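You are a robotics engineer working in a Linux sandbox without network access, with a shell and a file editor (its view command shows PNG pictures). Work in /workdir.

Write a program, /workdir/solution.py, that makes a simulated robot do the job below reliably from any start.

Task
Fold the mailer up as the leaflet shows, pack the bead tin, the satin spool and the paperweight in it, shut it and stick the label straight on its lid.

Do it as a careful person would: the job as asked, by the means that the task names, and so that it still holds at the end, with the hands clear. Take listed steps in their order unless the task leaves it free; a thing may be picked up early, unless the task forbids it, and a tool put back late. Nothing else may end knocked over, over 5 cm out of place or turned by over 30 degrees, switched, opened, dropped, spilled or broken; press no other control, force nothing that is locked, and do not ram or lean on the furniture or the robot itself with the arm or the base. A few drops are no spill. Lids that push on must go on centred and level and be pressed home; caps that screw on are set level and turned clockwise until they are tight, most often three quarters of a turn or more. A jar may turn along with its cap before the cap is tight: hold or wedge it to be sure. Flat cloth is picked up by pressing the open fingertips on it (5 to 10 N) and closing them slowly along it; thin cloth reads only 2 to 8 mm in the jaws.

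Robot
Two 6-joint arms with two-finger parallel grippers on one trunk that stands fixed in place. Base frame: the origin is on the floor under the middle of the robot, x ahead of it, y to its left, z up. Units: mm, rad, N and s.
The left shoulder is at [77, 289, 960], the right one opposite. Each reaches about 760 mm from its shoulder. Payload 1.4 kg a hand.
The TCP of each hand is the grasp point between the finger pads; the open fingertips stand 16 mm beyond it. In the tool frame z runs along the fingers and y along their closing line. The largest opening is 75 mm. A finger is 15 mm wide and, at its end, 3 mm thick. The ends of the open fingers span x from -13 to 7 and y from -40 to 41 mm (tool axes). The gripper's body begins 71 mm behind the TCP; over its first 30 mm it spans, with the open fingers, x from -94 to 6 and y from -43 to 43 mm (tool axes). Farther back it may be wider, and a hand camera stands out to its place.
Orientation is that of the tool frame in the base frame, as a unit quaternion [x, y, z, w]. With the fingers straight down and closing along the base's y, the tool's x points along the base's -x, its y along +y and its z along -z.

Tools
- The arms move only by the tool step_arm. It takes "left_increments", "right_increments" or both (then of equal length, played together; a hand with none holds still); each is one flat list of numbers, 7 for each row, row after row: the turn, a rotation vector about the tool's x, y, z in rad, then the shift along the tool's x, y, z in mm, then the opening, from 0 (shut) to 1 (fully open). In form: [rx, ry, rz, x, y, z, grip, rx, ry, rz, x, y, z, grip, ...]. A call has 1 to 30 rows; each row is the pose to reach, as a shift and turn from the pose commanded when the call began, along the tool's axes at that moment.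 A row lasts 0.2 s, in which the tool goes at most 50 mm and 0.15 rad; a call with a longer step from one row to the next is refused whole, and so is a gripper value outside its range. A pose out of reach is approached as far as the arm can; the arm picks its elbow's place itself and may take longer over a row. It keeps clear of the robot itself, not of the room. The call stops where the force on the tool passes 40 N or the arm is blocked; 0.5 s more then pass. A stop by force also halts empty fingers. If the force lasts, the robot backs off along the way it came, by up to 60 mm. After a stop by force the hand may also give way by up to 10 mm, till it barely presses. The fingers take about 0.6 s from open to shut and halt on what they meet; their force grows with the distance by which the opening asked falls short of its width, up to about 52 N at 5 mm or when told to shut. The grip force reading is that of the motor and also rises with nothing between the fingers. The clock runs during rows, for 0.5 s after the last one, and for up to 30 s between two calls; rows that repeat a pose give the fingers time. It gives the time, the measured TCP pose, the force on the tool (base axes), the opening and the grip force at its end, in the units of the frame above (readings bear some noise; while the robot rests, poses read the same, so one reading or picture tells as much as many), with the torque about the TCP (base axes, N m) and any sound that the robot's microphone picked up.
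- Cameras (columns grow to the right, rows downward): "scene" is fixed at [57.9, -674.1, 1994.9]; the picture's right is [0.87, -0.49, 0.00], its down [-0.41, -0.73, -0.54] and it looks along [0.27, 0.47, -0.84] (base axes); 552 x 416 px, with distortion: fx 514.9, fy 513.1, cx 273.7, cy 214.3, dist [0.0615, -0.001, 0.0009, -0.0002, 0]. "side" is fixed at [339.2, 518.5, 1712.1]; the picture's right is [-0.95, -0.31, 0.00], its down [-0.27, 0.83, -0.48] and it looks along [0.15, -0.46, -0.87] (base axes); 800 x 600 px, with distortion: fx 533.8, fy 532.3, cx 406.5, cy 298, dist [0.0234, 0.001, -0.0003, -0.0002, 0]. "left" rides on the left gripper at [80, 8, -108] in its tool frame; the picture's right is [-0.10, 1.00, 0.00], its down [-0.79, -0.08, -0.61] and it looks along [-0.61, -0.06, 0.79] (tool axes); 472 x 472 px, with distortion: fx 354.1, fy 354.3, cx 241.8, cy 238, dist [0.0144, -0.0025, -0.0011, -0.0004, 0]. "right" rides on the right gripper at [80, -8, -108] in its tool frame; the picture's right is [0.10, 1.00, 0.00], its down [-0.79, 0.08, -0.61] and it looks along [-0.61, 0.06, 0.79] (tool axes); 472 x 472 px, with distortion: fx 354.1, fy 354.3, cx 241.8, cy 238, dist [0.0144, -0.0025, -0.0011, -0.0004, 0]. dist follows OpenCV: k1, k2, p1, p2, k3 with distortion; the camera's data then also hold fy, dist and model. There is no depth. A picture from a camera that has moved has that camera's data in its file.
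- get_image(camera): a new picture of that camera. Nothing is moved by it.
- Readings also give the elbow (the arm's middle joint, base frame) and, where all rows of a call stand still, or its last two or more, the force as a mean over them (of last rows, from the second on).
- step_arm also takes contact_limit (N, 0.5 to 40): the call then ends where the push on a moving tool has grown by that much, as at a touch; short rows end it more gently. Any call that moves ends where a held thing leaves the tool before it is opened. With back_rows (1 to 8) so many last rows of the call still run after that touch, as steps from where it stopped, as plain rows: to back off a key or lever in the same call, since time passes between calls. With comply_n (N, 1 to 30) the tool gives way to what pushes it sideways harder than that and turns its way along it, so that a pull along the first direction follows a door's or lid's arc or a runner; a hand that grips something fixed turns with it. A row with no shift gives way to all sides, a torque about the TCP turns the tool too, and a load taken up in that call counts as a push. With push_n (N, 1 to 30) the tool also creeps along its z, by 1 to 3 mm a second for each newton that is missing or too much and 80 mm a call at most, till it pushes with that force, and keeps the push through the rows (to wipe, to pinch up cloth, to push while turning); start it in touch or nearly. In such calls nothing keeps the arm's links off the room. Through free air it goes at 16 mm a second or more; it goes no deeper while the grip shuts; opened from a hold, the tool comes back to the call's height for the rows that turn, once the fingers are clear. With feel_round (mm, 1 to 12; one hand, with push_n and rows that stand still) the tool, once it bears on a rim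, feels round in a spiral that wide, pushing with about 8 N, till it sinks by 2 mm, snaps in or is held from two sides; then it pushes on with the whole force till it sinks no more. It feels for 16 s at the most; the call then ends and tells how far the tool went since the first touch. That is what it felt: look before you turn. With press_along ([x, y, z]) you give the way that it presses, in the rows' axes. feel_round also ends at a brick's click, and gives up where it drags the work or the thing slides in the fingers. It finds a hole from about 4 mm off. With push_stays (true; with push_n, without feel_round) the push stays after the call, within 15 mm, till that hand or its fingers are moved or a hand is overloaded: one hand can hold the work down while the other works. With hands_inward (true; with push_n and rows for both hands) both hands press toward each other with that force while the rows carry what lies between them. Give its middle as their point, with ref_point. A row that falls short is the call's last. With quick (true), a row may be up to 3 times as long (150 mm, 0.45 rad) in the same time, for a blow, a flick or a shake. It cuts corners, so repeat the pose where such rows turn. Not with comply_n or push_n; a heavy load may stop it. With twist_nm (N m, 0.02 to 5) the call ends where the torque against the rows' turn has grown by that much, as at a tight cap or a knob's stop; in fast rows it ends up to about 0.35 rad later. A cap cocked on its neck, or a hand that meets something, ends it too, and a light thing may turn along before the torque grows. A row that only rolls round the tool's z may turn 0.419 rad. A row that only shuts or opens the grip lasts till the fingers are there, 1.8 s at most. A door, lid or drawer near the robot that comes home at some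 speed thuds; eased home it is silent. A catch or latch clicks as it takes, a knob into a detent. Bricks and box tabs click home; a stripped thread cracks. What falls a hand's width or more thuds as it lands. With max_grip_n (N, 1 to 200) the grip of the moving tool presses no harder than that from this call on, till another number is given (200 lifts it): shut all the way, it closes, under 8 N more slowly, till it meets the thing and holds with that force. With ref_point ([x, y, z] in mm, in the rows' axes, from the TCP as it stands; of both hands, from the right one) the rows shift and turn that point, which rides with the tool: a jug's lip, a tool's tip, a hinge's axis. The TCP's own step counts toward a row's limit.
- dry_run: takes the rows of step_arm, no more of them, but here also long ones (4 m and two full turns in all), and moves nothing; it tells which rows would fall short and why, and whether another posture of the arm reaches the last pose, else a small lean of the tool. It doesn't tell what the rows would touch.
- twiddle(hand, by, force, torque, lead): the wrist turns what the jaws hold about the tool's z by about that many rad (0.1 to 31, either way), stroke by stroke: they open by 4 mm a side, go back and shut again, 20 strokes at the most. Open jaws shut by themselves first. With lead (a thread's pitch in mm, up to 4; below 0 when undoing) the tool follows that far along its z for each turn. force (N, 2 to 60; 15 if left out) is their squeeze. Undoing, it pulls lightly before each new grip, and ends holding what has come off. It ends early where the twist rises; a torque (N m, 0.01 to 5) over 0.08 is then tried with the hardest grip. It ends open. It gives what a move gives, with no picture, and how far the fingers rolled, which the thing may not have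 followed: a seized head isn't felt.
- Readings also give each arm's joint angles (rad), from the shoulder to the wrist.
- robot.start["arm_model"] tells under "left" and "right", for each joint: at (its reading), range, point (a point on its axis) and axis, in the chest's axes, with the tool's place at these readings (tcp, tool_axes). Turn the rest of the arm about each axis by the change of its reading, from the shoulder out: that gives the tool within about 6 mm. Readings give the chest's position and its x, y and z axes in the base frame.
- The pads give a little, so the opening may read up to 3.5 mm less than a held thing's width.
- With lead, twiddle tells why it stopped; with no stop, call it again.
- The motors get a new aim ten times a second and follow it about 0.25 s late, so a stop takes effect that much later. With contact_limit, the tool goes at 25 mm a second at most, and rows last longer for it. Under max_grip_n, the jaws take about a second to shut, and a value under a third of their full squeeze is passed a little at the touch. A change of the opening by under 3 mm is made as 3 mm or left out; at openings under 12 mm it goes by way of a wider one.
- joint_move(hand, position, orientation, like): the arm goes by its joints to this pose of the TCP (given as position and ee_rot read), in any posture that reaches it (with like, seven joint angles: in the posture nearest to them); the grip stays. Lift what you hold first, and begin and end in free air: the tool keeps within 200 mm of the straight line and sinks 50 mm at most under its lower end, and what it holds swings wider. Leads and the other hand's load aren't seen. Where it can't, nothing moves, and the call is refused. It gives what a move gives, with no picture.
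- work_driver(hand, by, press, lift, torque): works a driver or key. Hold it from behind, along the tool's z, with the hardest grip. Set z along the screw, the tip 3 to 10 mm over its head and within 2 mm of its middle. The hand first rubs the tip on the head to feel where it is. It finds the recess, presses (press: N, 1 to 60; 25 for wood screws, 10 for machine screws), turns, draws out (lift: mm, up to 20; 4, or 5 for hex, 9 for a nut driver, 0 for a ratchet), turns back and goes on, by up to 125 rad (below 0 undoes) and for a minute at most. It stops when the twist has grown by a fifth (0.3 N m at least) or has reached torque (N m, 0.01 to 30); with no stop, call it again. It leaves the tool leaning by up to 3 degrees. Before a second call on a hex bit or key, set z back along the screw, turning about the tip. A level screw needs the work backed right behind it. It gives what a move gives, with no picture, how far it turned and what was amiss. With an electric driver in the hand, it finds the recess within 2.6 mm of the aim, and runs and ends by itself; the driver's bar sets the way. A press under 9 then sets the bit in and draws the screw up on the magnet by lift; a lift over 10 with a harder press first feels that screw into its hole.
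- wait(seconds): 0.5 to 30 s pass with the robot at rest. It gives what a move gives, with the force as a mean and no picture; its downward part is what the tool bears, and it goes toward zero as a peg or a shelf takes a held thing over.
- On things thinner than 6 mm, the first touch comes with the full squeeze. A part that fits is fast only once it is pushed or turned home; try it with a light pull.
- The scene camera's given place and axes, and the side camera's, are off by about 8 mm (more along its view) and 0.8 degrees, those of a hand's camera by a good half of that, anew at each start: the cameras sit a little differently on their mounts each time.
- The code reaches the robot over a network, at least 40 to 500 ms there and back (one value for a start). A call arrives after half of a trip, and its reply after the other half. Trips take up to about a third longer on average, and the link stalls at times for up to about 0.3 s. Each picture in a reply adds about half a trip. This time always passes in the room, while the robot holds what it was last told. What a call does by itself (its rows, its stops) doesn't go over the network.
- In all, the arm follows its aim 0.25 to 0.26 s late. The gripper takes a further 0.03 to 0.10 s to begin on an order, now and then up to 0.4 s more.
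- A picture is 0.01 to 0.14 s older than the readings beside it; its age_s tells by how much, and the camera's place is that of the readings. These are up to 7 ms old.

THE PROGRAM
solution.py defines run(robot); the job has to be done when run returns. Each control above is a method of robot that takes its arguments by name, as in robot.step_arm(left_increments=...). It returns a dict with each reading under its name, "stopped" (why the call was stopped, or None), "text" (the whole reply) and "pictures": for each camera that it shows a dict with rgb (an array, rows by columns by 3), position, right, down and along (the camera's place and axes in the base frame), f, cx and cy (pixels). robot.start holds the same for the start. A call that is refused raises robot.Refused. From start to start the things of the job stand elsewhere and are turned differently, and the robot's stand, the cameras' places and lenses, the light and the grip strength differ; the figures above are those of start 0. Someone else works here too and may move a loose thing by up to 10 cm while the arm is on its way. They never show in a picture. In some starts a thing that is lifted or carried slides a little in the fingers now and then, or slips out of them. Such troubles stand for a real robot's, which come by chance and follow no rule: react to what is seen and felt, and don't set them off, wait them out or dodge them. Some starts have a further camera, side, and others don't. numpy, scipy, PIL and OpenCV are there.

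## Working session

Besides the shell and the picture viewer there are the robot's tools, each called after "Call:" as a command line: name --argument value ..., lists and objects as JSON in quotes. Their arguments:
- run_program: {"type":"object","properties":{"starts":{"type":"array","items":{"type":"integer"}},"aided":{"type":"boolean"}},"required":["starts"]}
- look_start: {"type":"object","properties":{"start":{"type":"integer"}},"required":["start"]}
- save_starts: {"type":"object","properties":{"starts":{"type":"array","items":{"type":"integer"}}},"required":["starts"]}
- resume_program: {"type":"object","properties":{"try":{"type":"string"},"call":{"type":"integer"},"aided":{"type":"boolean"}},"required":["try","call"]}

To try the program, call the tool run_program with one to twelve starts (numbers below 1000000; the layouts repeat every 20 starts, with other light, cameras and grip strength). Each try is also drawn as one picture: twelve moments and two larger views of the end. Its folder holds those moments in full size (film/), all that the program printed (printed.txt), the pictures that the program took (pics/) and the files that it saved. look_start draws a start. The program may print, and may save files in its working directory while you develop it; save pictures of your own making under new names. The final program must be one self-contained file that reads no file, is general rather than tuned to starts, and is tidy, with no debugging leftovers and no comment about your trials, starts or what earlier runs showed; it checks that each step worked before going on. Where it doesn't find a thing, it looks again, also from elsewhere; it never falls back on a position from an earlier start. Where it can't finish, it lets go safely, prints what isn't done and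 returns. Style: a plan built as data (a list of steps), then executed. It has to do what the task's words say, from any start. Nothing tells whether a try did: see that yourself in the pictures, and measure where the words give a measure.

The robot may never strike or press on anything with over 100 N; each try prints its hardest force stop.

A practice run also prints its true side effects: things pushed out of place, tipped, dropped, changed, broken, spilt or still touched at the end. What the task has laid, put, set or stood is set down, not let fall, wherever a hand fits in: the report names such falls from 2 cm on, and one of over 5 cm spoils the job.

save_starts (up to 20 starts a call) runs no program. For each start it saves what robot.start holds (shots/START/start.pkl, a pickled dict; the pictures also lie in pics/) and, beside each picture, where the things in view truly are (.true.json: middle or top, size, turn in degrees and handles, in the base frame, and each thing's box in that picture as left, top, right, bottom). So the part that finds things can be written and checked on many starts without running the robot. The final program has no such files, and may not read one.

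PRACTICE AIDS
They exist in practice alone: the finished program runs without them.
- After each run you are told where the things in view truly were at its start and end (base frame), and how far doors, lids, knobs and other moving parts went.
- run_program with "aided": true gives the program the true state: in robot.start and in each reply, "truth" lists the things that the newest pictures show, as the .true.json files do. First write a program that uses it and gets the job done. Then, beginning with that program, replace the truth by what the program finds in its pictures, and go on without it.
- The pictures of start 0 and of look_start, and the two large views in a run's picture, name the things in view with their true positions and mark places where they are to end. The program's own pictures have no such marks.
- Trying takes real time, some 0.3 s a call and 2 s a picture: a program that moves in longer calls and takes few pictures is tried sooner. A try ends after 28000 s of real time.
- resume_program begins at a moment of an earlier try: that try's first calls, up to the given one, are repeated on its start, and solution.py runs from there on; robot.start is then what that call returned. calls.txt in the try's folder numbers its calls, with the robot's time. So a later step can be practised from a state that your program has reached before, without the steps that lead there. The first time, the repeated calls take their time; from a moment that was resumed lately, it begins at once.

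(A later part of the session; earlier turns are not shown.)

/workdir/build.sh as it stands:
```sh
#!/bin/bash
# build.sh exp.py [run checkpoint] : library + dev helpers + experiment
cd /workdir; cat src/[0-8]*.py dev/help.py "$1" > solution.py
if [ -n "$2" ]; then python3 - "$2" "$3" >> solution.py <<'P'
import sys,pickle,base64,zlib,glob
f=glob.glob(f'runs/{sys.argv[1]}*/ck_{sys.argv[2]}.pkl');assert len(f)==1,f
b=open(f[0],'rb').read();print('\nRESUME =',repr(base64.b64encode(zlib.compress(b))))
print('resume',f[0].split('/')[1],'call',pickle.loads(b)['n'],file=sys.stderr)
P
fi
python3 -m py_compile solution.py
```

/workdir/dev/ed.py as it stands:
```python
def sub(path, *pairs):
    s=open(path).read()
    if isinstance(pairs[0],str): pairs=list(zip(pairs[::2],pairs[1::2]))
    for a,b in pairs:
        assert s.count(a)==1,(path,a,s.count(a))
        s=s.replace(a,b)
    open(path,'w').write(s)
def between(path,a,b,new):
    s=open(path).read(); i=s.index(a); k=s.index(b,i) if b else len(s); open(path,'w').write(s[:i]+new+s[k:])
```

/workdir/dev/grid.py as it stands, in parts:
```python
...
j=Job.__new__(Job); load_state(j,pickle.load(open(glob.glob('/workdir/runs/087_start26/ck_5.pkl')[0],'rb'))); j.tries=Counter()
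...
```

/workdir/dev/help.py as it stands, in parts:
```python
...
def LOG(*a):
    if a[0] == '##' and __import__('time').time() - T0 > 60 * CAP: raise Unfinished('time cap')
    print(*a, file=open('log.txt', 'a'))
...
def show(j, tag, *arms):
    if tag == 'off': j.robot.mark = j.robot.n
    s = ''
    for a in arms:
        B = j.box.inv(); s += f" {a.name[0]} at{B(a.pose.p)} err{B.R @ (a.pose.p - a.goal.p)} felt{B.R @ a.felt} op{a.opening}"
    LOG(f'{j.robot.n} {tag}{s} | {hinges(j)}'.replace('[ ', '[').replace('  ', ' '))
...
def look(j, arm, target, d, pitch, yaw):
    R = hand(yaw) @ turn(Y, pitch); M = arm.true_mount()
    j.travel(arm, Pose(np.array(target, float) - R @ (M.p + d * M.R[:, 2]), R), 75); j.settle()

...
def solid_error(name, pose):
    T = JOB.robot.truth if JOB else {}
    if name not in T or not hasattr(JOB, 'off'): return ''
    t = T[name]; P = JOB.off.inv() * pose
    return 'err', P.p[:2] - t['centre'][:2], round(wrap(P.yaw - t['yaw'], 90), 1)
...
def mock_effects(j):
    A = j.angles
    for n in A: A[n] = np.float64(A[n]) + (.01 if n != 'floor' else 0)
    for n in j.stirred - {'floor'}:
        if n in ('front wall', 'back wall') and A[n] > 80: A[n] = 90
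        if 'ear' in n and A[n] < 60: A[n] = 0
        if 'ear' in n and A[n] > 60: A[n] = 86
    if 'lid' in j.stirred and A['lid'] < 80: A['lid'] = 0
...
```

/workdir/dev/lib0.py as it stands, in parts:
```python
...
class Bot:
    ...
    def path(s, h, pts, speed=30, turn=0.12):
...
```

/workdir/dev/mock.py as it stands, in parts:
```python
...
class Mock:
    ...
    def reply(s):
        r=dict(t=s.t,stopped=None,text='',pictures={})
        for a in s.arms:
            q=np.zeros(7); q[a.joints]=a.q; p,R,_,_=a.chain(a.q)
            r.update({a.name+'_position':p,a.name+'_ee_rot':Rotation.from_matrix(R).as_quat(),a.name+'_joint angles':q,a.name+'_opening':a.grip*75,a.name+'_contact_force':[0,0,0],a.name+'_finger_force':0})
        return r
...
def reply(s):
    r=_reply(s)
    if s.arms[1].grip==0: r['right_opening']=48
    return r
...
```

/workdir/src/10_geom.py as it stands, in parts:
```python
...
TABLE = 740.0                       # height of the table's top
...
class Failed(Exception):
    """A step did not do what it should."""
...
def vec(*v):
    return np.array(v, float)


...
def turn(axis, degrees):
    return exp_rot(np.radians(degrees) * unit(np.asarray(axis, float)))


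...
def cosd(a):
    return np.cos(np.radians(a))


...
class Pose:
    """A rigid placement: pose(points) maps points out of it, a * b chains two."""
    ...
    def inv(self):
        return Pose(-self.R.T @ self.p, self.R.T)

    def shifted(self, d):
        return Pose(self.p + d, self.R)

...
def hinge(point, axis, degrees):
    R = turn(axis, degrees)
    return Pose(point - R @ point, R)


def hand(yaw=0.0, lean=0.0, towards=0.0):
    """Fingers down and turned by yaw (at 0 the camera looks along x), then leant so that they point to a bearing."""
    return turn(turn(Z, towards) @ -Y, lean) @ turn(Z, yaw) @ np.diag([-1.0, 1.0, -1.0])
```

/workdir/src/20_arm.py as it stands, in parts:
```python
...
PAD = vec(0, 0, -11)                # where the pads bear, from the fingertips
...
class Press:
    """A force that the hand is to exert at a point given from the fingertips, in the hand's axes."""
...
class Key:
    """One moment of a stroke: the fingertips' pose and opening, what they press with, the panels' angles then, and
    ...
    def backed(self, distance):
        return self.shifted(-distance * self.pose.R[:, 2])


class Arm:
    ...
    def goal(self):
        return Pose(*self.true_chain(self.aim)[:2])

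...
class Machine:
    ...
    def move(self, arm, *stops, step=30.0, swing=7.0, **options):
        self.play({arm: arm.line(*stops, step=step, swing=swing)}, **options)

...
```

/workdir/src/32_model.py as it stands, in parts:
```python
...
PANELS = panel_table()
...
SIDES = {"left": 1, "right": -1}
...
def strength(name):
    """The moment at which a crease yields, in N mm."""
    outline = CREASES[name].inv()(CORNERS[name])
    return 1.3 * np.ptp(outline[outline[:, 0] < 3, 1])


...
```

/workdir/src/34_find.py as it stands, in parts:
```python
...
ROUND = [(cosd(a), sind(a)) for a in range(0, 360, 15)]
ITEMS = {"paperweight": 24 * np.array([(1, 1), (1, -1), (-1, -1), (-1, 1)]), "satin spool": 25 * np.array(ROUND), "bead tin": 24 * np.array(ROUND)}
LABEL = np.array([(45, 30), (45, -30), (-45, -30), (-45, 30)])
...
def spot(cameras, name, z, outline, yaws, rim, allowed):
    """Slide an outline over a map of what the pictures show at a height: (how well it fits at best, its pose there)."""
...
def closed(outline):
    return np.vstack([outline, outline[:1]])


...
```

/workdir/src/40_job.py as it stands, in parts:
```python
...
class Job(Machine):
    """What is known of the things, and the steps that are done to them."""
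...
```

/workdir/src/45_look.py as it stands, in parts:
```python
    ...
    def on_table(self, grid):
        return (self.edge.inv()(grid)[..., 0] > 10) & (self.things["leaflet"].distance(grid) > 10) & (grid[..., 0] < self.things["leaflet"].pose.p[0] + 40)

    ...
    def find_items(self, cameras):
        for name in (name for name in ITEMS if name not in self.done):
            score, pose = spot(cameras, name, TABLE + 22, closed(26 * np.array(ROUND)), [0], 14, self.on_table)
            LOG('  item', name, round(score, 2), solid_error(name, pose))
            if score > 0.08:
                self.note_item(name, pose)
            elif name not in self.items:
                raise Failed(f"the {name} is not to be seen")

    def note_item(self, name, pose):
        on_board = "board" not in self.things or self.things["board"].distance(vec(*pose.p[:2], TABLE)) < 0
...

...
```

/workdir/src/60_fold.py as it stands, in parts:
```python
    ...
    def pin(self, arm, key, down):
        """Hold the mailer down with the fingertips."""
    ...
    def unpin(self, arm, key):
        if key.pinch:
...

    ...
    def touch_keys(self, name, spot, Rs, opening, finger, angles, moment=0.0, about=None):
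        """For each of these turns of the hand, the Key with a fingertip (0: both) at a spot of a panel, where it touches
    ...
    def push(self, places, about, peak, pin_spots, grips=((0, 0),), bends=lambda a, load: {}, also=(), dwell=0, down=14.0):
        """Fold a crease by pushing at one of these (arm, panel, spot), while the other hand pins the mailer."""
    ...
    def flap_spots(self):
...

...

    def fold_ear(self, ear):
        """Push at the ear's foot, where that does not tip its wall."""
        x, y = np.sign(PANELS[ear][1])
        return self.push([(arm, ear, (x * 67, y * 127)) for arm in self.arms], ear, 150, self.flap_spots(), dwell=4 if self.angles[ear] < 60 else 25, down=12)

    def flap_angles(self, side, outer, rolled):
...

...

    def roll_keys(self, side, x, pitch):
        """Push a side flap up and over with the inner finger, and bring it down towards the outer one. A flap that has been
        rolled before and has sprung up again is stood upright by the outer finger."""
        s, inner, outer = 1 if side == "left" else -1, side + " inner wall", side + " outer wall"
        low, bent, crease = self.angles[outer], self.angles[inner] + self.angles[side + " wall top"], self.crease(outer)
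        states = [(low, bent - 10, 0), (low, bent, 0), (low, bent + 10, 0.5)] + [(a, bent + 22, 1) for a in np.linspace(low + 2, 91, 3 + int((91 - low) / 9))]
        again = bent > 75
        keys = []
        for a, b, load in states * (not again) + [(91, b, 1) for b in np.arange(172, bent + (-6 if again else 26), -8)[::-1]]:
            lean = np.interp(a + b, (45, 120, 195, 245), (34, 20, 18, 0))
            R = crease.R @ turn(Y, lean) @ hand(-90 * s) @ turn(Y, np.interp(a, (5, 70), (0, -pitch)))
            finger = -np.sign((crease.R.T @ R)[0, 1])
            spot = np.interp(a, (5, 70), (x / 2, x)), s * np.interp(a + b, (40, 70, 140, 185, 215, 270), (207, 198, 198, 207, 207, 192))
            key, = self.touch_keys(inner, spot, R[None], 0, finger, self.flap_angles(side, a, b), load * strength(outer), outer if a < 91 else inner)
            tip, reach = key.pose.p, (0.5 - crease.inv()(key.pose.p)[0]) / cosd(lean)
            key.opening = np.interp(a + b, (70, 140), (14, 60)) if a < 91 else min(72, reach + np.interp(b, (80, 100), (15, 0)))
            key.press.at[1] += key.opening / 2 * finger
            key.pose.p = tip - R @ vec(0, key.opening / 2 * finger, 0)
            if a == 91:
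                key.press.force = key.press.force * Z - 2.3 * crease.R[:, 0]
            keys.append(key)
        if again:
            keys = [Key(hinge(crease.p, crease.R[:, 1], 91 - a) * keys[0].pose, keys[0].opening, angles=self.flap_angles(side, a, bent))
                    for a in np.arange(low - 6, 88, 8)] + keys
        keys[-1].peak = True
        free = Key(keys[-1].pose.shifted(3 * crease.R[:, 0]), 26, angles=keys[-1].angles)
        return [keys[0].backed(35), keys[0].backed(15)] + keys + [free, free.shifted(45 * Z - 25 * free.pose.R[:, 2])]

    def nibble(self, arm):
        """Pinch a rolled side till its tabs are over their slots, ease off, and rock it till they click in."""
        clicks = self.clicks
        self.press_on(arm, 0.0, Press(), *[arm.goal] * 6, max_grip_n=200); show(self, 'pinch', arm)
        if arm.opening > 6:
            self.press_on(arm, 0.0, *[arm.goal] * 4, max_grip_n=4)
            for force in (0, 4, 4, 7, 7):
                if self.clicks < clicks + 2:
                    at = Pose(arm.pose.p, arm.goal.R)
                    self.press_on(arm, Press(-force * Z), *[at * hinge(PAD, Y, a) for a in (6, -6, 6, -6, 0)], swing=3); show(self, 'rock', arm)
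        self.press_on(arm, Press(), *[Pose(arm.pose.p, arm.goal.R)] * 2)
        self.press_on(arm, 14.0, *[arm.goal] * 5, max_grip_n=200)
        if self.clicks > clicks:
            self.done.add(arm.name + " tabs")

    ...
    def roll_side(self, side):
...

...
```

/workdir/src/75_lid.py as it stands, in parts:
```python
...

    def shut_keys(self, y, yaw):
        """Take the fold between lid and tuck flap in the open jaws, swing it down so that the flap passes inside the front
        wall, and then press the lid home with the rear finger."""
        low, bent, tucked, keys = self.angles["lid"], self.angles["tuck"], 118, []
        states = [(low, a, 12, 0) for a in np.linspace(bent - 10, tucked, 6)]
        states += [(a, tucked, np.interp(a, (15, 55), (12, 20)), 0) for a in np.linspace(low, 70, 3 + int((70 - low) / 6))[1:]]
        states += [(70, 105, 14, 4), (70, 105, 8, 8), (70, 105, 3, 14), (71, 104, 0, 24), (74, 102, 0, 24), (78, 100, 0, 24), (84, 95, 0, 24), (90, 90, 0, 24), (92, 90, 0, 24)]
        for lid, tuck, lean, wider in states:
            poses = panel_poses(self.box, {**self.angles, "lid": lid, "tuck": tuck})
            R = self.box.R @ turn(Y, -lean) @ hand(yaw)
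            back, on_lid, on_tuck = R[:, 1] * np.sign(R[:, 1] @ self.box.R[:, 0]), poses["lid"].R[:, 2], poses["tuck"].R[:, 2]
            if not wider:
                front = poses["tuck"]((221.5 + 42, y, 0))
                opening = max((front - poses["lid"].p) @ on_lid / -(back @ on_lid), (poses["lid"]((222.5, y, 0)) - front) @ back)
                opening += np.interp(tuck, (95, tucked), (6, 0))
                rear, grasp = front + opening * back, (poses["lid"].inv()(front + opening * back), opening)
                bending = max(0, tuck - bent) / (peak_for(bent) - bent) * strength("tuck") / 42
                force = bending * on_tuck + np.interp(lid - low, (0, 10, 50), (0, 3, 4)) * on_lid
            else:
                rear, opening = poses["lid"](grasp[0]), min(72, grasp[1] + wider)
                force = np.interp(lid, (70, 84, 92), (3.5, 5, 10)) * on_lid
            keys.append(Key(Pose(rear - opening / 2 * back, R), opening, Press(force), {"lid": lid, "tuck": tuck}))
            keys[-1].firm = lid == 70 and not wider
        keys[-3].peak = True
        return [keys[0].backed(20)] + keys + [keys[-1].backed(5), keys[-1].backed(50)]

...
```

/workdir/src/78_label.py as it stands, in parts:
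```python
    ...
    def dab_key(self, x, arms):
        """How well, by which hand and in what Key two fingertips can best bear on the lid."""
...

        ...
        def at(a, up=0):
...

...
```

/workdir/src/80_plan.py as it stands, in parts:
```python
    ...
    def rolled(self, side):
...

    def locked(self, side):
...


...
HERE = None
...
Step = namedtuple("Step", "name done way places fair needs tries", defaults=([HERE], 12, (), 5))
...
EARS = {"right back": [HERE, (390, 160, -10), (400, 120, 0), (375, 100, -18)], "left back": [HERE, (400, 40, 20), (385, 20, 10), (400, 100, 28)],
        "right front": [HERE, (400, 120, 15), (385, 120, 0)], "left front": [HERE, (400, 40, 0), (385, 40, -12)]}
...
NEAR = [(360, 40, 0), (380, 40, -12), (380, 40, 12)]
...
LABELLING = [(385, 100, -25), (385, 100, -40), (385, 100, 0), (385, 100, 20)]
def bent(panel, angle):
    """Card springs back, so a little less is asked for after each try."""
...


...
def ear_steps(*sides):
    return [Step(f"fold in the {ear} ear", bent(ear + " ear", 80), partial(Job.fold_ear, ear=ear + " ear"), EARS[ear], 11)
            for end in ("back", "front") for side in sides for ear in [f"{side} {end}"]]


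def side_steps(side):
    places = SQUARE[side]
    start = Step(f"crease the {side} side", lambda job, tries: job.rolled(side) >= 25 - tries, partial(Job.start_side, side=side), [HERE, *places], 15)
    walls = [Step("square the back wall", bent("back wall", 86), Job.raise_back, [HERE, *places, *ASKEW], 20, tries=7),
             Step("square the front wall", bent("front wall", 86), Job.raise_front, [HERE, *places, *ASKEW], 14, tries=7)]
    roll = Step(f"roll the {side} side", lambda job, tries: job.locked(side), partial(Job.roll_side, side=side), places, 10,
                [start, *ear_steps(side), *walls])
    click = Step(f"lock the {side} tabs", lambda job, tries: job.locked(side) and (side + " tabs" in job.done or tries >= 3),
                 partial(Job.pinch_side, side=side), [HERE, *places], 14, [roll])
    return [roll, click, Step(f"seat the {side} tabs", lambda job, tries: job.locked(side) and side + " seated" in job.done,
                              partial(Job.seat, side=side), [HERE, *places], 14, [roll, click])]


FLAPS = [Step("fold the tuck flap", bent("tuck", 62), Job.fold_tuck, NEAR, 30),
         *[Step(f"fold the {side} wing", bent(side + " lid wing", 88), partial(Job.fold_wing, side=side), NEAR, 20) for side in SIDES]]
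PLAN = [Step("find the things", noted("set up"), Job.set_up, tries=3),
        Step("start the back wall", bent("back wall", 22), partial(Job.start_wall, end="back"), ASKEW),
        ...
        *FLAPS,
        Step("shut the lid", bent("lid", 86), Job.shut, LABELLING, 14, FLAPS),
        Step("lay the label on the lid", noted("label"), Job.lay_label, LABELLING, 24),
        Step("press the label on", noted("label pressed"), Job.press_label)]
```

```bash
cd /workdir; cat dev/ed.py; python3 - <<'P'
import sys; sys.path.insert(0,'dev')
from ed import *
sub('src/60_fold.py','''    def fold_ear(self, ear):
        """Push at the ear's foot, where that does not tip its wall."""
        x, y = np.sign(PANELS[ear][1])
        return self.push([(arm, ear, (x * 67, y * 127)) for arm in self.arms], ear, 150, self.flap_spots(), dwell=4 if self.angles[ear] < 60 else 25, down=12)
''','''    def fold_ear(self, ear, peak=150):
        """Push at the ear's foot, where that does not tip its wall."""
        (x, y), dwell = np.sign(PANELS[ear][1]), 0 if peak < 150 else 4 if self.angles[ear] < 60 else 25
        return self.push([(arm, ear, (x * 67, y * 127)) for arm in self.arms], ear, peak, self.flap_spots(), dwell=dwell, down=12)
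''')
sub('src/80_plan.py','''    return [Step(f"fold in the {ear} ear", bent(ear + " ear", 80), partial(Job.fold_ear, ear=ear + " ear"), EARS[ear], 11)
            for end in ("back", "front") for side in sides for ear in [f"{side} {end}"]]
''','''    """A back ear takes two strokes: the hand is beside its wing in the first, and in front of it in the second."""
    strokes = {"back": [("start", 28, 88), ("fold in", 80, 150)], "front": [("fold in", 80, 150)]}
    return [Step(f"{verb} the {ear} ear", bent(ear + " ear", rest), partial(Job.fold_ear, ear=ear + " ear", peak=peak), EARS[ear], 11)
            for end in strokes for side in sides for ear in [f"{side} {end}"] for verb, rest, peak in strokes[end]]
''')
sub('src/80_plan.py','''    roll = Step(f"roll the {side} side", lambda job, tries: job.locked(side), partial(Job.roll_side, side=side), places, 10,
                [start, *ear_steps(side), *walls])
''','''    wing = Step(f"straighten the {side} wing", lambda job, tries: job.angles[side + " lid wing"] <= 10 + 3 * tries,
                partial(Job.straighten_wing, side=side), [HERE, *NEAR], 20)
    roll = Step(f"roll the {side} side", lambda job, tries: job.locked(side), partial(Job.roll_side, side=side), places, 10,
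                [start, *ear_steps(side), wing, *walls])
''')
sub('src/80_plan.py','''        Step("shut the lid", bent("lid", 86), Job.shut, LABELLING, 14, FLAPS),
''','''        Step("swing the lid down", lambda job, tries: job.angles["lid"] >= 62, Job.shut, LABELLING, 14, FLAPS),
        Step("press the lid home", lambda job, tries: job.angles["lid"] >= 82 and "lid" in job.done, Job.press_lid, [HERE, *LABELLING], 14),
''')
sub('src/75_lid.py','''    def shut_keys(''','''    def straighten_wing(self, side):
        """A wing that has been bent before its time is in the way of the side's flap."""
        wing = side + " lid wing"
        places = [(getattr(self, side), wing, (x, SIDES[side] * y)) for x, y in ((150, 114), (165, 122), (185, 122))]
        return self.push(places, wing, -22, "lid", ((24, 1), (24, -1), (0, 0)), down=3)

    def shut_keys(''')
open('src/75_lid.py','a').write('''
    def press_lid(self):
        """Press the lid's front edge down till the fingertips are level with the rim."""
        def press():
            self.stirred = {"lid"}
            self.pin(arm, key, 12)
            self.move(arm, *[key.pose] * 5); show(self, 'pressed', arm)
            if arm.pose.p[2] < key.pose.p[2] + 6:
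                self.angles.update(lid=90, tuck=90)
                self.done.add("lid")
            self.unpin(arm, key)

        cost, arm, key = self.dab_key(-32, self.arms)
        return cost, press
''')
sub('src/45_look.py','''        for name in (name for name in ITEMS if name not in self.done):
            score, pose = spot(cameras, name, TABLE + 22, closed(26 * np.array(ROUND)), [0], 14, self.on_table)
            LOG('  item', name, round(score, 2), solid_error(name, pose))
            if score > 0.08:
                self.note_item(name, pose)
            elif name not in self.items:
                raise Failed(f"the {name} is not to be seen")
''','''        """Find each thing to pack: near where it was, or else near the others, or else wherever the right hand reaches."""
        for name in (name for name in ITEMS if name not in self.done):
            places = [(self.items[name].p, 140)] if name in self.items else [(pose.p, 240) for pose in self.items.values()]
            for near, within in places + [(self.right.points[0] * vec(1, 1, 0) + TABLE * Z, 650)]:
                score, pose = spot(cameras, name, TABLE + 22, closed(26 * np.array(ROUND)), [0], 14,
                                   lambda grid: self.on_table(grid) & (np.linalg.norm(grid - near, axis=2) < within))
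                LOG('  item', name, round(score, 2), solid_error(name, pose))
                if score > 0.08:
                    self.note_item(name, pose)
                    break
            if name not in self.items:
                raise Failed(f"the {name} is not to be seen")
''')
sub('src/34_find.py','''ITEMS = {"paperweight": 24 * np.array([(1, 1), (1, -1), (-1, -1), (-1, 1)]), "satin spool": 25 * np.array(ROUND), "bead tin": 24 * np.array(ROUND)}''',
'''ITEMS = {"satin spool": 25 * np.array(ROUND), "bead tin": 24 * np.array(ROUND), "paperweight": 24 * np.array([(1, 1), (1, -1), (-1, -1), (-1, 1)])}''')
P
cat src/55_shift.py | sed -n 1,45p; cat src/36_see.py | sed -n 60,134p
```

```text
def sub(path, *pairs):
    s=open(path).read()
    if isinstance(pairs[0],str): pairs=list(zip(pairs[::2],pairs[1::2]))
    for a,b in pairs:
        assert s.count(a)==1,(path,a,s.count(a))
        s=s.replace(a,b)
    open(path,'w').write(s)
def between(path,a,b,new):
    s=open(path).read(); i=s.index(a); k=s.index(b,i) if b else len(s); open(path,'w').write(s[:i]+new+s[k:])

    def best_key(self, options, touching, other_rows=[]):
        """Of these (arm, key, cost), the one with most room at the key and on the way to it: (cost, arm, key)."""
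        best = (np.inf,)
        for arm in self.arms:
            mine = [(key, cost) for a, key, cost in options if a is arm]
            if mine:
                rows, joints = self.key_rows(arm, [key.backed(up) for up in (0, 45) for key, _ in mine])
                room = np.min([100 * joints, *self.room(arm, rows, None, touching, other_rows).values()], axis=0).reshape(2, -1).min(axis=0)
                costs = 18 - np.minimum(room, 18) + [cost for _, cost in mine]
                best = min(best, (costs.min(), arm, mine[costs.argmin()][0]), key=lambda b: b[0])
        LOG('  best_key', round(best[0], 1), best[1].name, (self.box.inv() * best[2].pose).p, (self.box.inv() * best[2].pose).R.T.ravel())
        return best

    def reach(self, arm, key):
        """Bring the fingertips to a key along the fingers, having made up for what they miss by just before it."""
        self.make_way(arm)
        self.travel(arm, key.backed(45).pose, key.opening)
        self.move(arm, key.backed(10).pose, key.backed(10).pose, step=10)
        key = key.aimed(key.backed(10).pose.p - arm.pose.p)
        self.move(arm, key.pose, key.pose, step=4)
        return key

    # ------------------------------------------------------------ shifting the mailer

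    def free_place(self, x, y, yaw):
        """The pose nearest to this one to which the mailer can be slid with room round it, and stays on the table."""
        poses = panel_poses(Pose(), self.angles)
        points = np.vstack([poses[name](np.c_[rim + (np.roll(rim, 1, axis=0) - rim) * t, np.zeros(len(rim))])
                            for name in PANELS for rim in [np.array(PANELS[name][3])] for t in (0, 0.33, 0.67)])
        places = [flat(x + dx, v, yaw) for dx in range(-70, 51, 10) for v in range(-120, 261, 10)]
        moved = np.array([[self.box.towards(place, t)(points) for t in (0, 0.3, 0.6, 1)] for place in places])
        gaps = np.min([thing.distance(moved).min(axis=2) for thing in self.things.values()], axis=0)
        costs = [((place.p[0] - x) / 14) ** 2 + ((place.p[1] - y) / 50) ** 2 + max(0, 66 - self.edge.inv()(place.p)[0]) ** 2 / 10 for place in places]
        costs += np.maximum(0, 28 - gaps[:, 3]) ** 2 / 20 + np.maximum(0, np.minimum(gaps[:, 0], 8) - gaps.min(axis=1)) ** 2
        return places[np.argmin(costs)]

    def shift(self, target):
        """Slide the mailer to a place, in the way that leaves more room. A way that has failed counts as tighter."""
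        flaps = max(abs(self.angles[side + " outer wall"]) + abs(self.rolled(side)) for side in SIDES)
        ways = [way for way, possible in ((self.slide, flaps < 20), (self.drag, self.angles["front wall"] > 60)) if possible]
        cost, action, way = min([(cost + 8 * self.tries[way.__name__], action, way) for way in ways for cost, action in [way(target)]],
                                key=lambda option: option[0], default=(np.inf, None, None))
        LOG(' shift', target.p[:2], round(target.yaw), way and way.__name__, round(cost))
        if cost > 40:
            share = inside[:, 2] / (inside[:, 2] - eye[2] + 1e-9)
            shown &= (share <= 0) | (share >= 1) | (FACES[name].distance(inside + share[:, None] * (eye - inside)) > 0)
        return (panels[shown], local[shown], *self.camera.steps(self.pink, points[shown], along[shown], outward[shown], reach, self.light))


def agreement(sights, box, angles, names=(), reach=3):
    """How well the pictures agree with a state of the mailer: by what it covers, and by the rims of the named panels."""
    poses = panel_poses(box, angles)
    corners = [poses[name](CORNERS[name]) for name in PANELS]
    score = sum(sight.overlap(corners) for sight in sights) / 25 - 3 * max(0, TABLE - 4 - np.vstack(corners)[:, 2].min())
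    return score + sum(np.sum(np.minimum(sight.edges(poses, angles, names, reach)[2] / 0.3, 1) - 0.4) for sight in sights if names)


def seek_place(sights, box, angles, stride):
    """Slide the mailer, in ever shorter steps, to where it covers most card."""
    best = agreement(sights, box, angles), box
    while stride > 3:
        moves = [best[1] * flat(*(stride * way * vec(1, 1, 0.4)), 0) for way in np.vstack([np.eye(3), -np.eye(3)])]
        better = max(((agreement(sights, move, angles), move) for move in moves), key=lambda b: b[0])
        best, stride = (better, stride) if better[0] > best[0] + 3 else (best, stride / 2)
    return best[1]


def swings(name, angles):
    """The ways in which a crease can have come to rest, together with those that go with it."""
    side = name.split()[0]
    if "outer" in name:
        return [{name: a, side + " wall top": b / 2, side + " inner wall": b / 2}
                for a, b in [*product((0, 15), range(0, 121, 10)), *product(range(30, 71, 10), range(70, 141, 14)), (90, 180)]]
    if name == "back wall":
        return [{name: a, "floor": 0} for a in range(0, 116, 3)] + [{name: a, "floor": a} for a in range(9, 46, 3)]
    if "top" in name or "inner" in name or "ear" in name and angles[side + " outer wall"] > 30:
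        return []
    return [{name: a} for a in range(-35, 116, 3 if name == "lid" else 5)]


def seek_angles(sights, box, angles, names, margin):
    """Swing each of these creases through its range. It stays as it is unless the pictures agree better by a margin."""
    for name in (name for name in HINGES if name in names and swings(name, angles)):
        options = [{**angles, **change} for change in [{}, *swings(name, angles)]]
        scores = [agreement(sights, box, option, borne_by(name)) + margin * (i == 0) for i, option in enumerate(options)]
        angles = options[np.argmax(scores)]
    return angles


def refine(sights, box, angles):
    """Fit the mailer's place, its angles and each camera's aim to the rims that are found near where they should be."""
    cameras = [sight.camera for sight in sights]
    spreads = np.r_[10, 10, 5, np.full(len(HINGES), 4.0), np.full(2 * len(sights), 0.003)]

    def state(u):
        v = u * spreads
        aims = [camera.at(camera.pose * Pose(R=exp_rot((*aim, 0)))) for camera, aim in zip(cameras, v[3 + len(HINGES):].reshape(-1, 2))]
        return box * flat(*v[:3], 0), {**angles, **{name: angles[name] + d for name, d in zip(HINGES, v[3:])}}, aims

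    def misfit(u):
        place, bends, aims = state(u)
        poses = panel_poses(place, bends).values()
        p, R = np.array([pose.p for pose in poses]), np.array([pose.R for pose in poses])
        return np.concatenate([(((aim.project(p[i] + (R[i] @ points[..., None])[..., 0]) - pixels) * normals).sum(axis=1))
                               for aim, (i, points, _, pixels, normals) in zip(aims, found)])

    u = np.zeros(len(spreads))
    for reach in (8, 6, 4, 3, 3):
        place, bends, _ = state(u)
        found = [sight.edges(panel_poses(place, bends), bends, PANELS, reach) for sight in sights]
        strengths, miss = np.concatenate([f[2] for f in found]), misfit(u)
        J, step = np.transpose([misfit(u + 0.01 * e) - miss for e in np.eye(len(u))]) / 0.01, np.zeros(len(u))
        for _ in range(6):
            weights = np.clip(strengths / 0.2 - 0.4, 0, 1) / (1 + ((miss + J @ step) / (reach / 4)) ** 2) / 6
            step = -np.linalg.solve(J.T * weights @ J + np.eye(len(u)), J.T * weights @ miss + u)
        u += step
        for sight, aim in zip(sights, state(u)[2]):
            sight.camera = aim
    return state(u)[:2]
```

```bash
cd /workdir; python3 - <<'P'
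import sys; sys.path.insert(0,'dev')
from ed import *
between('src/60_fold.py','    def roll_keys(','    def nibble(','''    def roll_keys(self, side, x, pitch):
        """Push a side flap up and over with the inner finger, and bring it down towards the outer one. A flap that has been
        rolled before and has sprung up again is stood upright by the outer finger."""
        def turned(lean, a):
            return crease.R @ turn(Y, lean) @ hand(-90 * s) @ turn(Y, np.interp(a, (5, 70), (0, -pitch)))

        s, inner, outer = SIDES[side], side + " inner wall", side + " outer wall"
        low, bent, crease = self.angles[outer], self.rolled(side), self.crease(outer)
        again, finger, keys = bent > 75, -np.sign((crease.R.T @ turned(0, 0))[0, 1]), []
        if again:
            for a in np.linspace(low - 12, 91, 3 + int((91 - low) / 9)):
                keys += self.touch_keys(outer, (x, s * 132), turned(25, 91)[None], 72, -finger, self.flap_angles(side, a, bent), max(a - low, 1) / (91 - low) * strength(outer))
            states, reaches = [(91, b, b > bent) for b in np.arange(172, bent - 14, -8)[::-1]], ((195, 236, 263), (196, 208, 194))
        else:
            states = [(low, bent - 10, 0), (low, bent, 0), (low, bent + 10, 0.5)] + [(a, bent + 22, 1) for a in np.linspace(low + 2, 91, 3 + int((91 - low) / 9))]
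            states, reaches = states + [(91, b, 1) for b in np.arange(172, bent + 26, -8)[::-1]], ((40, 70, 140, 185, 215, 270), (207, 198, 198, 207, 207, 192))
        for a, b, load in states:
            lean = np.interp(a + b, (45, 120, 195, 245), (34, 20, 18, 0))
            R, spot = turned(lean, a), (np.interp(a, (5, 70), (x / 2, x)), s * np.interp(a + b, *reaches))
            key, = self.touch_keys(inner, spot, R[None], 0, finger, self.flap_angles(side, a, b), load * strength(outer), outer if a < 91 else inner)
            tip, reach = key.pose.p, (0.5 - crease.inv()(key.pose.p)[0]) / cosd(lean)
            key.opening = np.interp(a + b, (70, 140), (14, 60)) if a < 91 else min(72, reach + np.interp(b, (80, 100), (15, 0)))
            key.press.at[1] += key.opening / 2 * finger
            key.pose.p = tip - R @ vec(0, key.opening / 2 * finger, 0)
            if a == 91:
                key.press.force = key.press.force * Z - 2.3 * crease.R[:, 0]
            keys.append(key)
        keys[-1].peak = True
        free = Key(keys[-1].pose.shifted(3 * crease.R[:, 0]), 26, angles=keys[-1].angles)
        return [keys[0].backed(35), keys[0].backed(15)] + keys + [free, free.shifted(45 * Z - 25 * free.pose.R[:, 2])]

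''')
sub('src/80_plan.py','''        Step("swing the lid down", lambda job, tries: job.angles["lid"] >= 62, Job.shut, LABELLING, 14, FLAPS),
        Step("press the lid home", lambda job, tries: job.angles["lid"] >= 82 and "lid" in job.done, Job.press_lid, [HERE, *LABELLING], 14),
''','''        SWING,
        Step("press the lid home", lambda job, tries: job.angles["lid"] >= 82 and "lid" in job.done, Job.press_lid, [HERE, *LABELLING], 14, [SWING]),
''','''PLAN = [Step("find''','''SWING = Step("swing the lid down", lambda job, tries: job.angles["lid"] >= 62, Job.shut, LABELLING, 14, FLAPS)
PLAN = [Step("find''')
P
export OMP_NUM_THREADS=1 OPENBLAS_NUM_THREADS=1
cat >> dev/grid.py <<'P'
P
python3 dev/grid.py '[print([round(v) for v in k.angles.values()], (j.box.inv()*k.pose)(np.outer((-.5,.5),Y)*k.opening).round(), round(k.opening), j.box.inv().R@k.press.force) for k in j.roll_keys("right",-18,26)] and 0' 'fw=86 bw=88 Rbe=86 Lbe=86 Rfe=88 Lfe=88 Row=51 Rwt=57 Riw=58' '(397,)' '(200,)' '(-10,)' | tr -d '\n' | sed 's/\] *\[\([0-9]*\), /]\n[\1, /g; s/  */ /g'; echo; V=2 python3 dev/grid.py 'j.roll_side("right")' 'fw=86 bw=88 Rbe=86 Lbe=86 Rfe=88 Lfe=88 Row=51 Rwt=57 Riw=58' '(397,)' '(200,)' '(-10,)' | cut -c1-300 | sed 's/np.float64//g'
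```

```text
[print([round(v) for v in k.angles.values()], (j.box.inv()*k.pose)(np.outer((-.5,.5),Y)*k.opening).round(), round(k.opening), j.box.inv().R@k.press.force) for k in j.roll_keys("right",-18,26)] and 0 | columns: x (397,) by yaw (-10,)[39, 58, 58] [[ -33. -142. 49.] [ -33. -77. 80.]] 72 [0. 0. 0.]
[39, 58, 58] [[ -25. -134. 33.] [ -25. -69. 63.]] 72 [0. 0. 0.]
[39, 58, 58] [[ -18. -129. 21.] [ -18. -64. 51.]] 72 [-0. 0.1 0. ]
[48, 58, 58] [[ -18. -123. 29.] [ -18. -58. 59.]] 72 [-0. 0.1 0. ]
[56, 58, 58] [[ -18. -116. 35.] [ -18. -51. 66.]] 72 [-0. 0.3 0.1]
[65, 58, 58] [[ -18. -108. 40.] [ -18. -43. 71.]] 72 [-0. 0.9 0.4]
[74, 58, 58] [[ -18. -102. 43.] [ -18. -37. 73.]] 72 [-0. 1.9 0.6]
[82, 58, 58] [[-18. -96. 44.] [-18. -31. 75.]] 72 [-0. 2.7 0.4]
[91, 58, 58] [[-18. -90. 45.] [-18. -25. 75.]] 72 [-0. 3.5 -0. ]
[91, 54, 54] [[-18. -89. 45.] [-18. -44. 58.]] 47 [-0. 2.3 0. ]
[91, 58, 58] [[-18. -89. 40.] [-18. -43. 51.]] 47 [-0. 2.3 -3. ]
[91, 62, 62] [[-18. -89. 36.] [-18. -44. 44.]] 46 [-0. 2.3 -2.6]
[91, 66, 66] [[-18. -89. 31.] [-18. -45. 37.]] 44 [-0. 2.3 -2.2]
[91, 70, 70] [[-18. -89. 27.] [-18. -48. 30.]] 41 [-0. 2.3 -1.8]
[91, 74, 74] [[-18. -89. 24.] [-18. -54. 26.]] 35 [-0. 2.3 -1.5]
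[91, 78, 78] [[-18. -89. 25.] [-18. -61. 25.]] 27 [-0. 2.3 -1.2]
[91, 82, 82] [[-18. -89. 27.] [-18. -68. 27.]] 20 [-0. 2.3 -0.9]
[91, 86, 86] [[-18. -89. 29.] [-18. -75. 29.]] 14 [-0. 2.3 -0.5]
[91, 86, 86] [[-18. -98. 29.] [-18. -72. 29.]] 26 [0. 0. 0.]
[91, 86, 86] [[-29. -98. 96.] [-29. -72. 96.]] 26 [0. 0. 0.] 200 0
j.roll_side("right") | columns: x (397,) by yaw (-10,)
('   pin', 'left', array([-57. ,  44.5,  43.5]), 22, array([ 0. ,  0.9, -0.5]), array([ 0.1, -0.5, -0.9]), 'twist', 0.0, (12, 'other arm'))
('  stroke', ['right inner wall', 'right wall top', 'right outer wall', 'right front ear', 'right back ear'], ((11.568266218864906), 0), ((15.51524381885331), 'right lid wing'), [(16, 'right lid wing', 0), (11, 'stand', 3), (11, 'stand', 7), (8, 'right lid wing', 6), (3, 'stand',
 200   4
```

```bash
cd /workdir; python3 - <<'P'
import sys; sys.path.insert(0,'dev')
from ed import *
sub('src/60_fold.py','''            for a in np.linspace(low - 12, 91, 3 + int((91 - low) / 9)):
                keys += self.touch_keys(outer, (x, s * 132), turned(25, 91)[None], 72, -finger, self.flap_angles(side, a, bent), max(a - low, 1) / (91 - low) * strength(outer))
''','''            for a in np.linspace(low - 7, 91, 3 + int((91 - low) / 9)):
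                R, load = turned(np.interp(a, (45, 91), (40, 24)), 91), max(a - low, 1) / (91 - low)
                keys += self.touch_keys(outer, (x, s * 136), R[None], 72, -finger, self.flap_angles(side, a, bent), load * strength(outer))
''')
P
export OMP_NUM_THREADS=1 OPENBLAS_NUM_THREADS=1
python3 dev/grid.py '[print([round(v) for v in k.angles.values()], (j.box.inv()*k.pose)(np.outer((-.5,.5),Y)*k.opening).round(), round(k.opening), j.box.inv().R@k.press.force) for k in j.roll_keys("right",-18,26)[:8]] and 0' 'fw=86 bw=88 Rbe=86 Lbe=86 Rfe=88 Lfe=88 Row=51 Rwt=57 Riw=58' '(397,)' '(200,)' '(-10,)' | tr -d '\n' | sed 's/\] *\[\([0-9]*\), /]\n[\1, /g; s/  */ /g'; echo; python3 dev/grid.py 'j.roll_side("right")' 'fw=86 bw=88 Rbe=86 Lbe=86 Rfe=88 Lfe=88 Row=51 Rwt=57 Riw=58' '(385,400)' '(40,200,)' '(-10,5,20)' &  python3 dev/grid.py 'j.roll_side("left")' 'fw=86 bw=88 Rbe=86 Lbe=86 Rfe=88 Lfe=88 Low=51 Lwt=57 Liw=58 Row=90 Rwt=90 Riw=90' '(380,400)' '(0,140,)' '(-20,-10,15)'; wait
cat > dev/x1.py <<'P'
PARTS = 1
def tabs(j, tag, arm, side='right'):
    T = j.robot.truth; g = lambda n: (T['mailer %s %s' % (side, n)]['now'], '' if 'mailer %s %s' % (side, n) in j.robot.fresh else '?')
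    B = j.box.inv(); (w, a), (i, b), (o, c) = g('wall top'), g('inner wall'), g('outer wall')
    LOG(f"T {j.robot.n} {tag} wt{w}{a} iw{i}{b} ow{o}{c} op{arm.opening} ff{j.reply[arm.name+'_finger_force']} at{B(arm.pose.p)} f{B.R @ arm.felt}".replace('[ ', '[').replace('  ', ' '))
def mv(j, arm, *stops, **k):
    try: return j.move(arm, *stops, **k)
    except Slipped: LOG('T slipped'); return ''
def ease(j, arm):
    def hold(tag, n=8, op=0.0, **k): mv(j, arm, op, *[arm.goal] * n, **k); tabs(j, tag, arm)
    tabs(j, 'before', arm)
    mv(j, arm, 0.0, Press(), *[arm.goal] * 6, max_grip_n=200); tabs(j, 'full', arm)
    for g, n in ((4, 4), (4, 4), (3, 8), (6, 4), (2, 4), (12, 4), (4, 4)):
        hold(f'ease{g}', n, max_grip_n=g)
        if j.reply[arm.name + '_finger_force'] < 9: break
    return hold
def first(j, arm):
    hold = ease(j, arm)
    hold('end', 6, 14.0, max_grip_n=200)
def second(j, arm):
    hold = ease(j, arm); clicks = j.clicks
    for f, g in ((0, 4), (4, 4), (4, 4), (7, 4), (9, 8), (12, 8), (14, 12), (16, 12)):
        at = Pose(arm.pose.p, arm.goal.R)
        rock = [at * hinge(PAD, Y, a) for a in (6, -6, 6, -6, 0)]
        mv(j, arm, 0.0, Press(-f * Z), *rock, swing=3, max_grip_n=g); tabs(j, f'rock{f},{g}', arm)
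        if arm.pose.p[2] < TABLE + 12 or j.clicks > clicks: break
    mv(j, arm, Press(), *[Pose(arm.pose.p, arm.goal.R)] * 2)
    hold('end', 6, 14.0, max_grip_n=200)
def experiment(j):
    j.tries = Counter(j.tries); j.cameras = []
    for Job.nibble in (first, second):
        j.roll_side('right')[1](); j.look()
P
grep -E "look .* call 54[0-9]" runs/091_start39*/log.txt
```

```text
[print([round(v) for v in k.angles.values()], (j.box.inv()*k.pose)(np.outer((-.5,.5),Y)*k.opening).round(), round(k.opening), j.box.inv().R@k.press.force) for k in j.roll_keys("right",-18,26)[:8]] and 0 | columns: x (397,) by yaw (-10,)[44, 58, 58] [[ -33. -145. 56.] [ -33. -90. 103.]] 72 [0. 0. 0.]
[44, 58, 58] [[ -25. -133. 43.] [ -25. -78. 89.]] 72 [0. 0. 0.]
[44, 58, 58] [[ -18. -124. 32.] [ -18. -69. 79.]] 72 [-0. 0. 0.]
[52, 58, 58] [[ -18. -119. 38.] [ -18. -62. 82.]] 72 [-0. 0.1 0. ]
[60, 58, 58] [[ -18. -114. 42.] [ -18. -54. 83.]] 72 [-0. 0.6 0.3]
[68, 58, 58] [[ -18. -108. 45.] [ -18. -47. 83.]] 72 [-0. 1.2 0.5]
[75, 58, 58] [[ -18. -102. 47.] [ -18. -39. 82.]] 72 [-0. 1.9 0.5]
[83, 58, 58] [[-18. -96. 48.] [-18. -32. 81.]] 72 [-0. 2.5 0.3] 200 0
j.roll_side("right") | columns: x (385, 400) by yaw (-10, 5, 20)
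  40  11  16   1 |   6  13   0
j.roll_side("left") | columns: x (380, 400) by yaw (-20, -10, 15)
   0   4  10  17 |   3   8   8
 140   4   4  21 |   4   4  15
 200   8   5   5 |   6   4   2
  look 23 call 546 box [399.3 210.8] -10 cpu 230 55:25
```

```bash
cd /workdir; ./build.sh dev/x1.py 091_start39 23
```

```text
resume 091_start39 call 546
```

Call:
resume_program --try "091_start39" --call 546 --aided true

```text
start 39: the program ran to its end; ended at 1632 s after 70 calls; force stops 0; side effects: none; picture: runs/092_start39/film.png
truly, at the start (base frame, mm): mailer middle [303.0, 193.0, 741.0], turned -57.0 degrees; bead tin middle [375.0, -124.0, 758.0], turned -83.0 degrees; mailer inside top [307.0, 195.0, 743.0], turned -57.0 degrees; satin spool middle [287.0, -126.0, 758.0], turned -83.0 degrees; paperweight middle [462.0, -109.0, 758.0], turned -77.0 degrees; label middle [299.0, 531.0, 815.0], turned -95.0 degrees; mailer back wall middle [375.0, 240.0, 741.0], turned to -0.0 degrees (shut 90.0, open 0.0); mailer right front ear middle [293.0, 56.0, 741.0], turned to -0.0 degrees (shut 90.0, open 0.0); mailer left back ear middle [314.0, 330.0, 741.0], turned to 0.0 degrees (shut 90.0, open 0.0); mailer lid middle [445.0, 286.0, 741.0], turned to -0.0 degrees (shut 90.0, open 0.0); mailer left lid wing middle [390.0, 369.0, 741.0], turned to 0.0 degrees (shut 90.0, open 0.0); mailer left outer wall middle [238.0, 293.0, 741.0], turned to -0.0 degrees (shut 90.0, open 0.0); mailer right wall top middle [388.0, 63.0, 741.0], turned to 0.0 degrees (shut 90.0, open 0.0); mailer right outer wall middle [369.0, 92.0, 741.0], turned to -0.0 degrees (shut 90.0, open 0.0); mailer right inner wall middle [407.0, 34.0, 741.0], turned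 to 0.0 degrees (shut 90.0, open 0.0); order picking board middle [375.0, -119.0, 744.0], turned -83.0 degrees
truly, at the end (base frame, mm): mailer middle [407.0, 211.0, 741.0], turned -98.0 degrees; bead tin middle [375.0, -124.0, 758.0], turned -83.0 degrees; mailer inside top [411.0, 210.0, 743.0], turned -98.0 degrees; satin spool middle [287.0, -126.0, 758.0], turned -83.0 degrees; paperweight middle [462.0, -109.0, 758.0], turned -77.0 degrees; label middle [299.0, 531.0, 815.0], turned -95.0 degrees; mailer left lid wing middle [472.0, 303.0, 857.0], turned to 7.3 degrees (shut 90.0, open 0.0); mailer tuck flap middle [462.0, 203.0, 937.0], turned to 0.0 degrees (shut 90.0, open 0.0); mailer left front ear middle [388.0, 299.0, 772.0], turned to 90.4 degrees (shut 90.0, open 0.0); label feeder middle [337.0, 528.0, 777.0], turned -95.0 degrees; mailer right lid wing middle [448.0, 104.0, 857.0], turned to -1.1 degrees (shut 90.0, open 0.0); mailer front wall middle [352.0, 219.0, 773.0], turned to 88.3 degrees (shut 90.0, open 0.0); mailer lid middle [461.0, 203.0, 857.0], turned to 0.2 degrees (shut 90.0, open 0.0); mailer right wall top middle [395.0, 127.0, 805.0], turned to 79.8 degrees (shut 90.0, open 0.0); mailer left back ear middle [449.0, 291.0, 772.0], turned to 88.6 degrees (shut 90.0, open 0.0); mailer left wall top middle [428.0, 364.0, 742.0], turned to -0.2 degrees (shut 90.0, open 0.0)
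truly, parts that move: mailer back wall turns from 90 (shut) to 0 (open) degrees: -0 at the start, -0 to 154.9 on the way, 89.3 at the end; mailer right front ear turns from 90 (shut) to 0 (open) degrees: -0 at the start, -18.7 to 156.5 on the way, 89.5 at the end; mailer left back ear turns from 90 (shut) to 0 (open) degrees: 0 at the start, -29.8 to 153.3 on the way, 88.6 at the end; mailer lid turns from 90 (shut) to 0 (open) degrees: -0 at the start, -1.9 to 13.9 on the way, 0.2 at the end; mailer left lid wing turns from 90 (shut) to 0 (open) degrees: 0 at the start, -1.9 to 7.3 on the way, 7.3 at the end; mailer left outer wall turns from 90 (shut) to 0 (open) degrees: -0 at the start, -8.7 to 0.8 on the way, 0 at the end; mailer right wall top turns from 90 (shut) to 0 (open) degrees: 0 at the start, -0.3 to 98.6 on the way, 79.8 at the end; mailer right outer wall turns from 90 (shut) to 0 (open) degrees: -0 at the start, -0.8 to 90.4 on the way, 89.6 at the end
```

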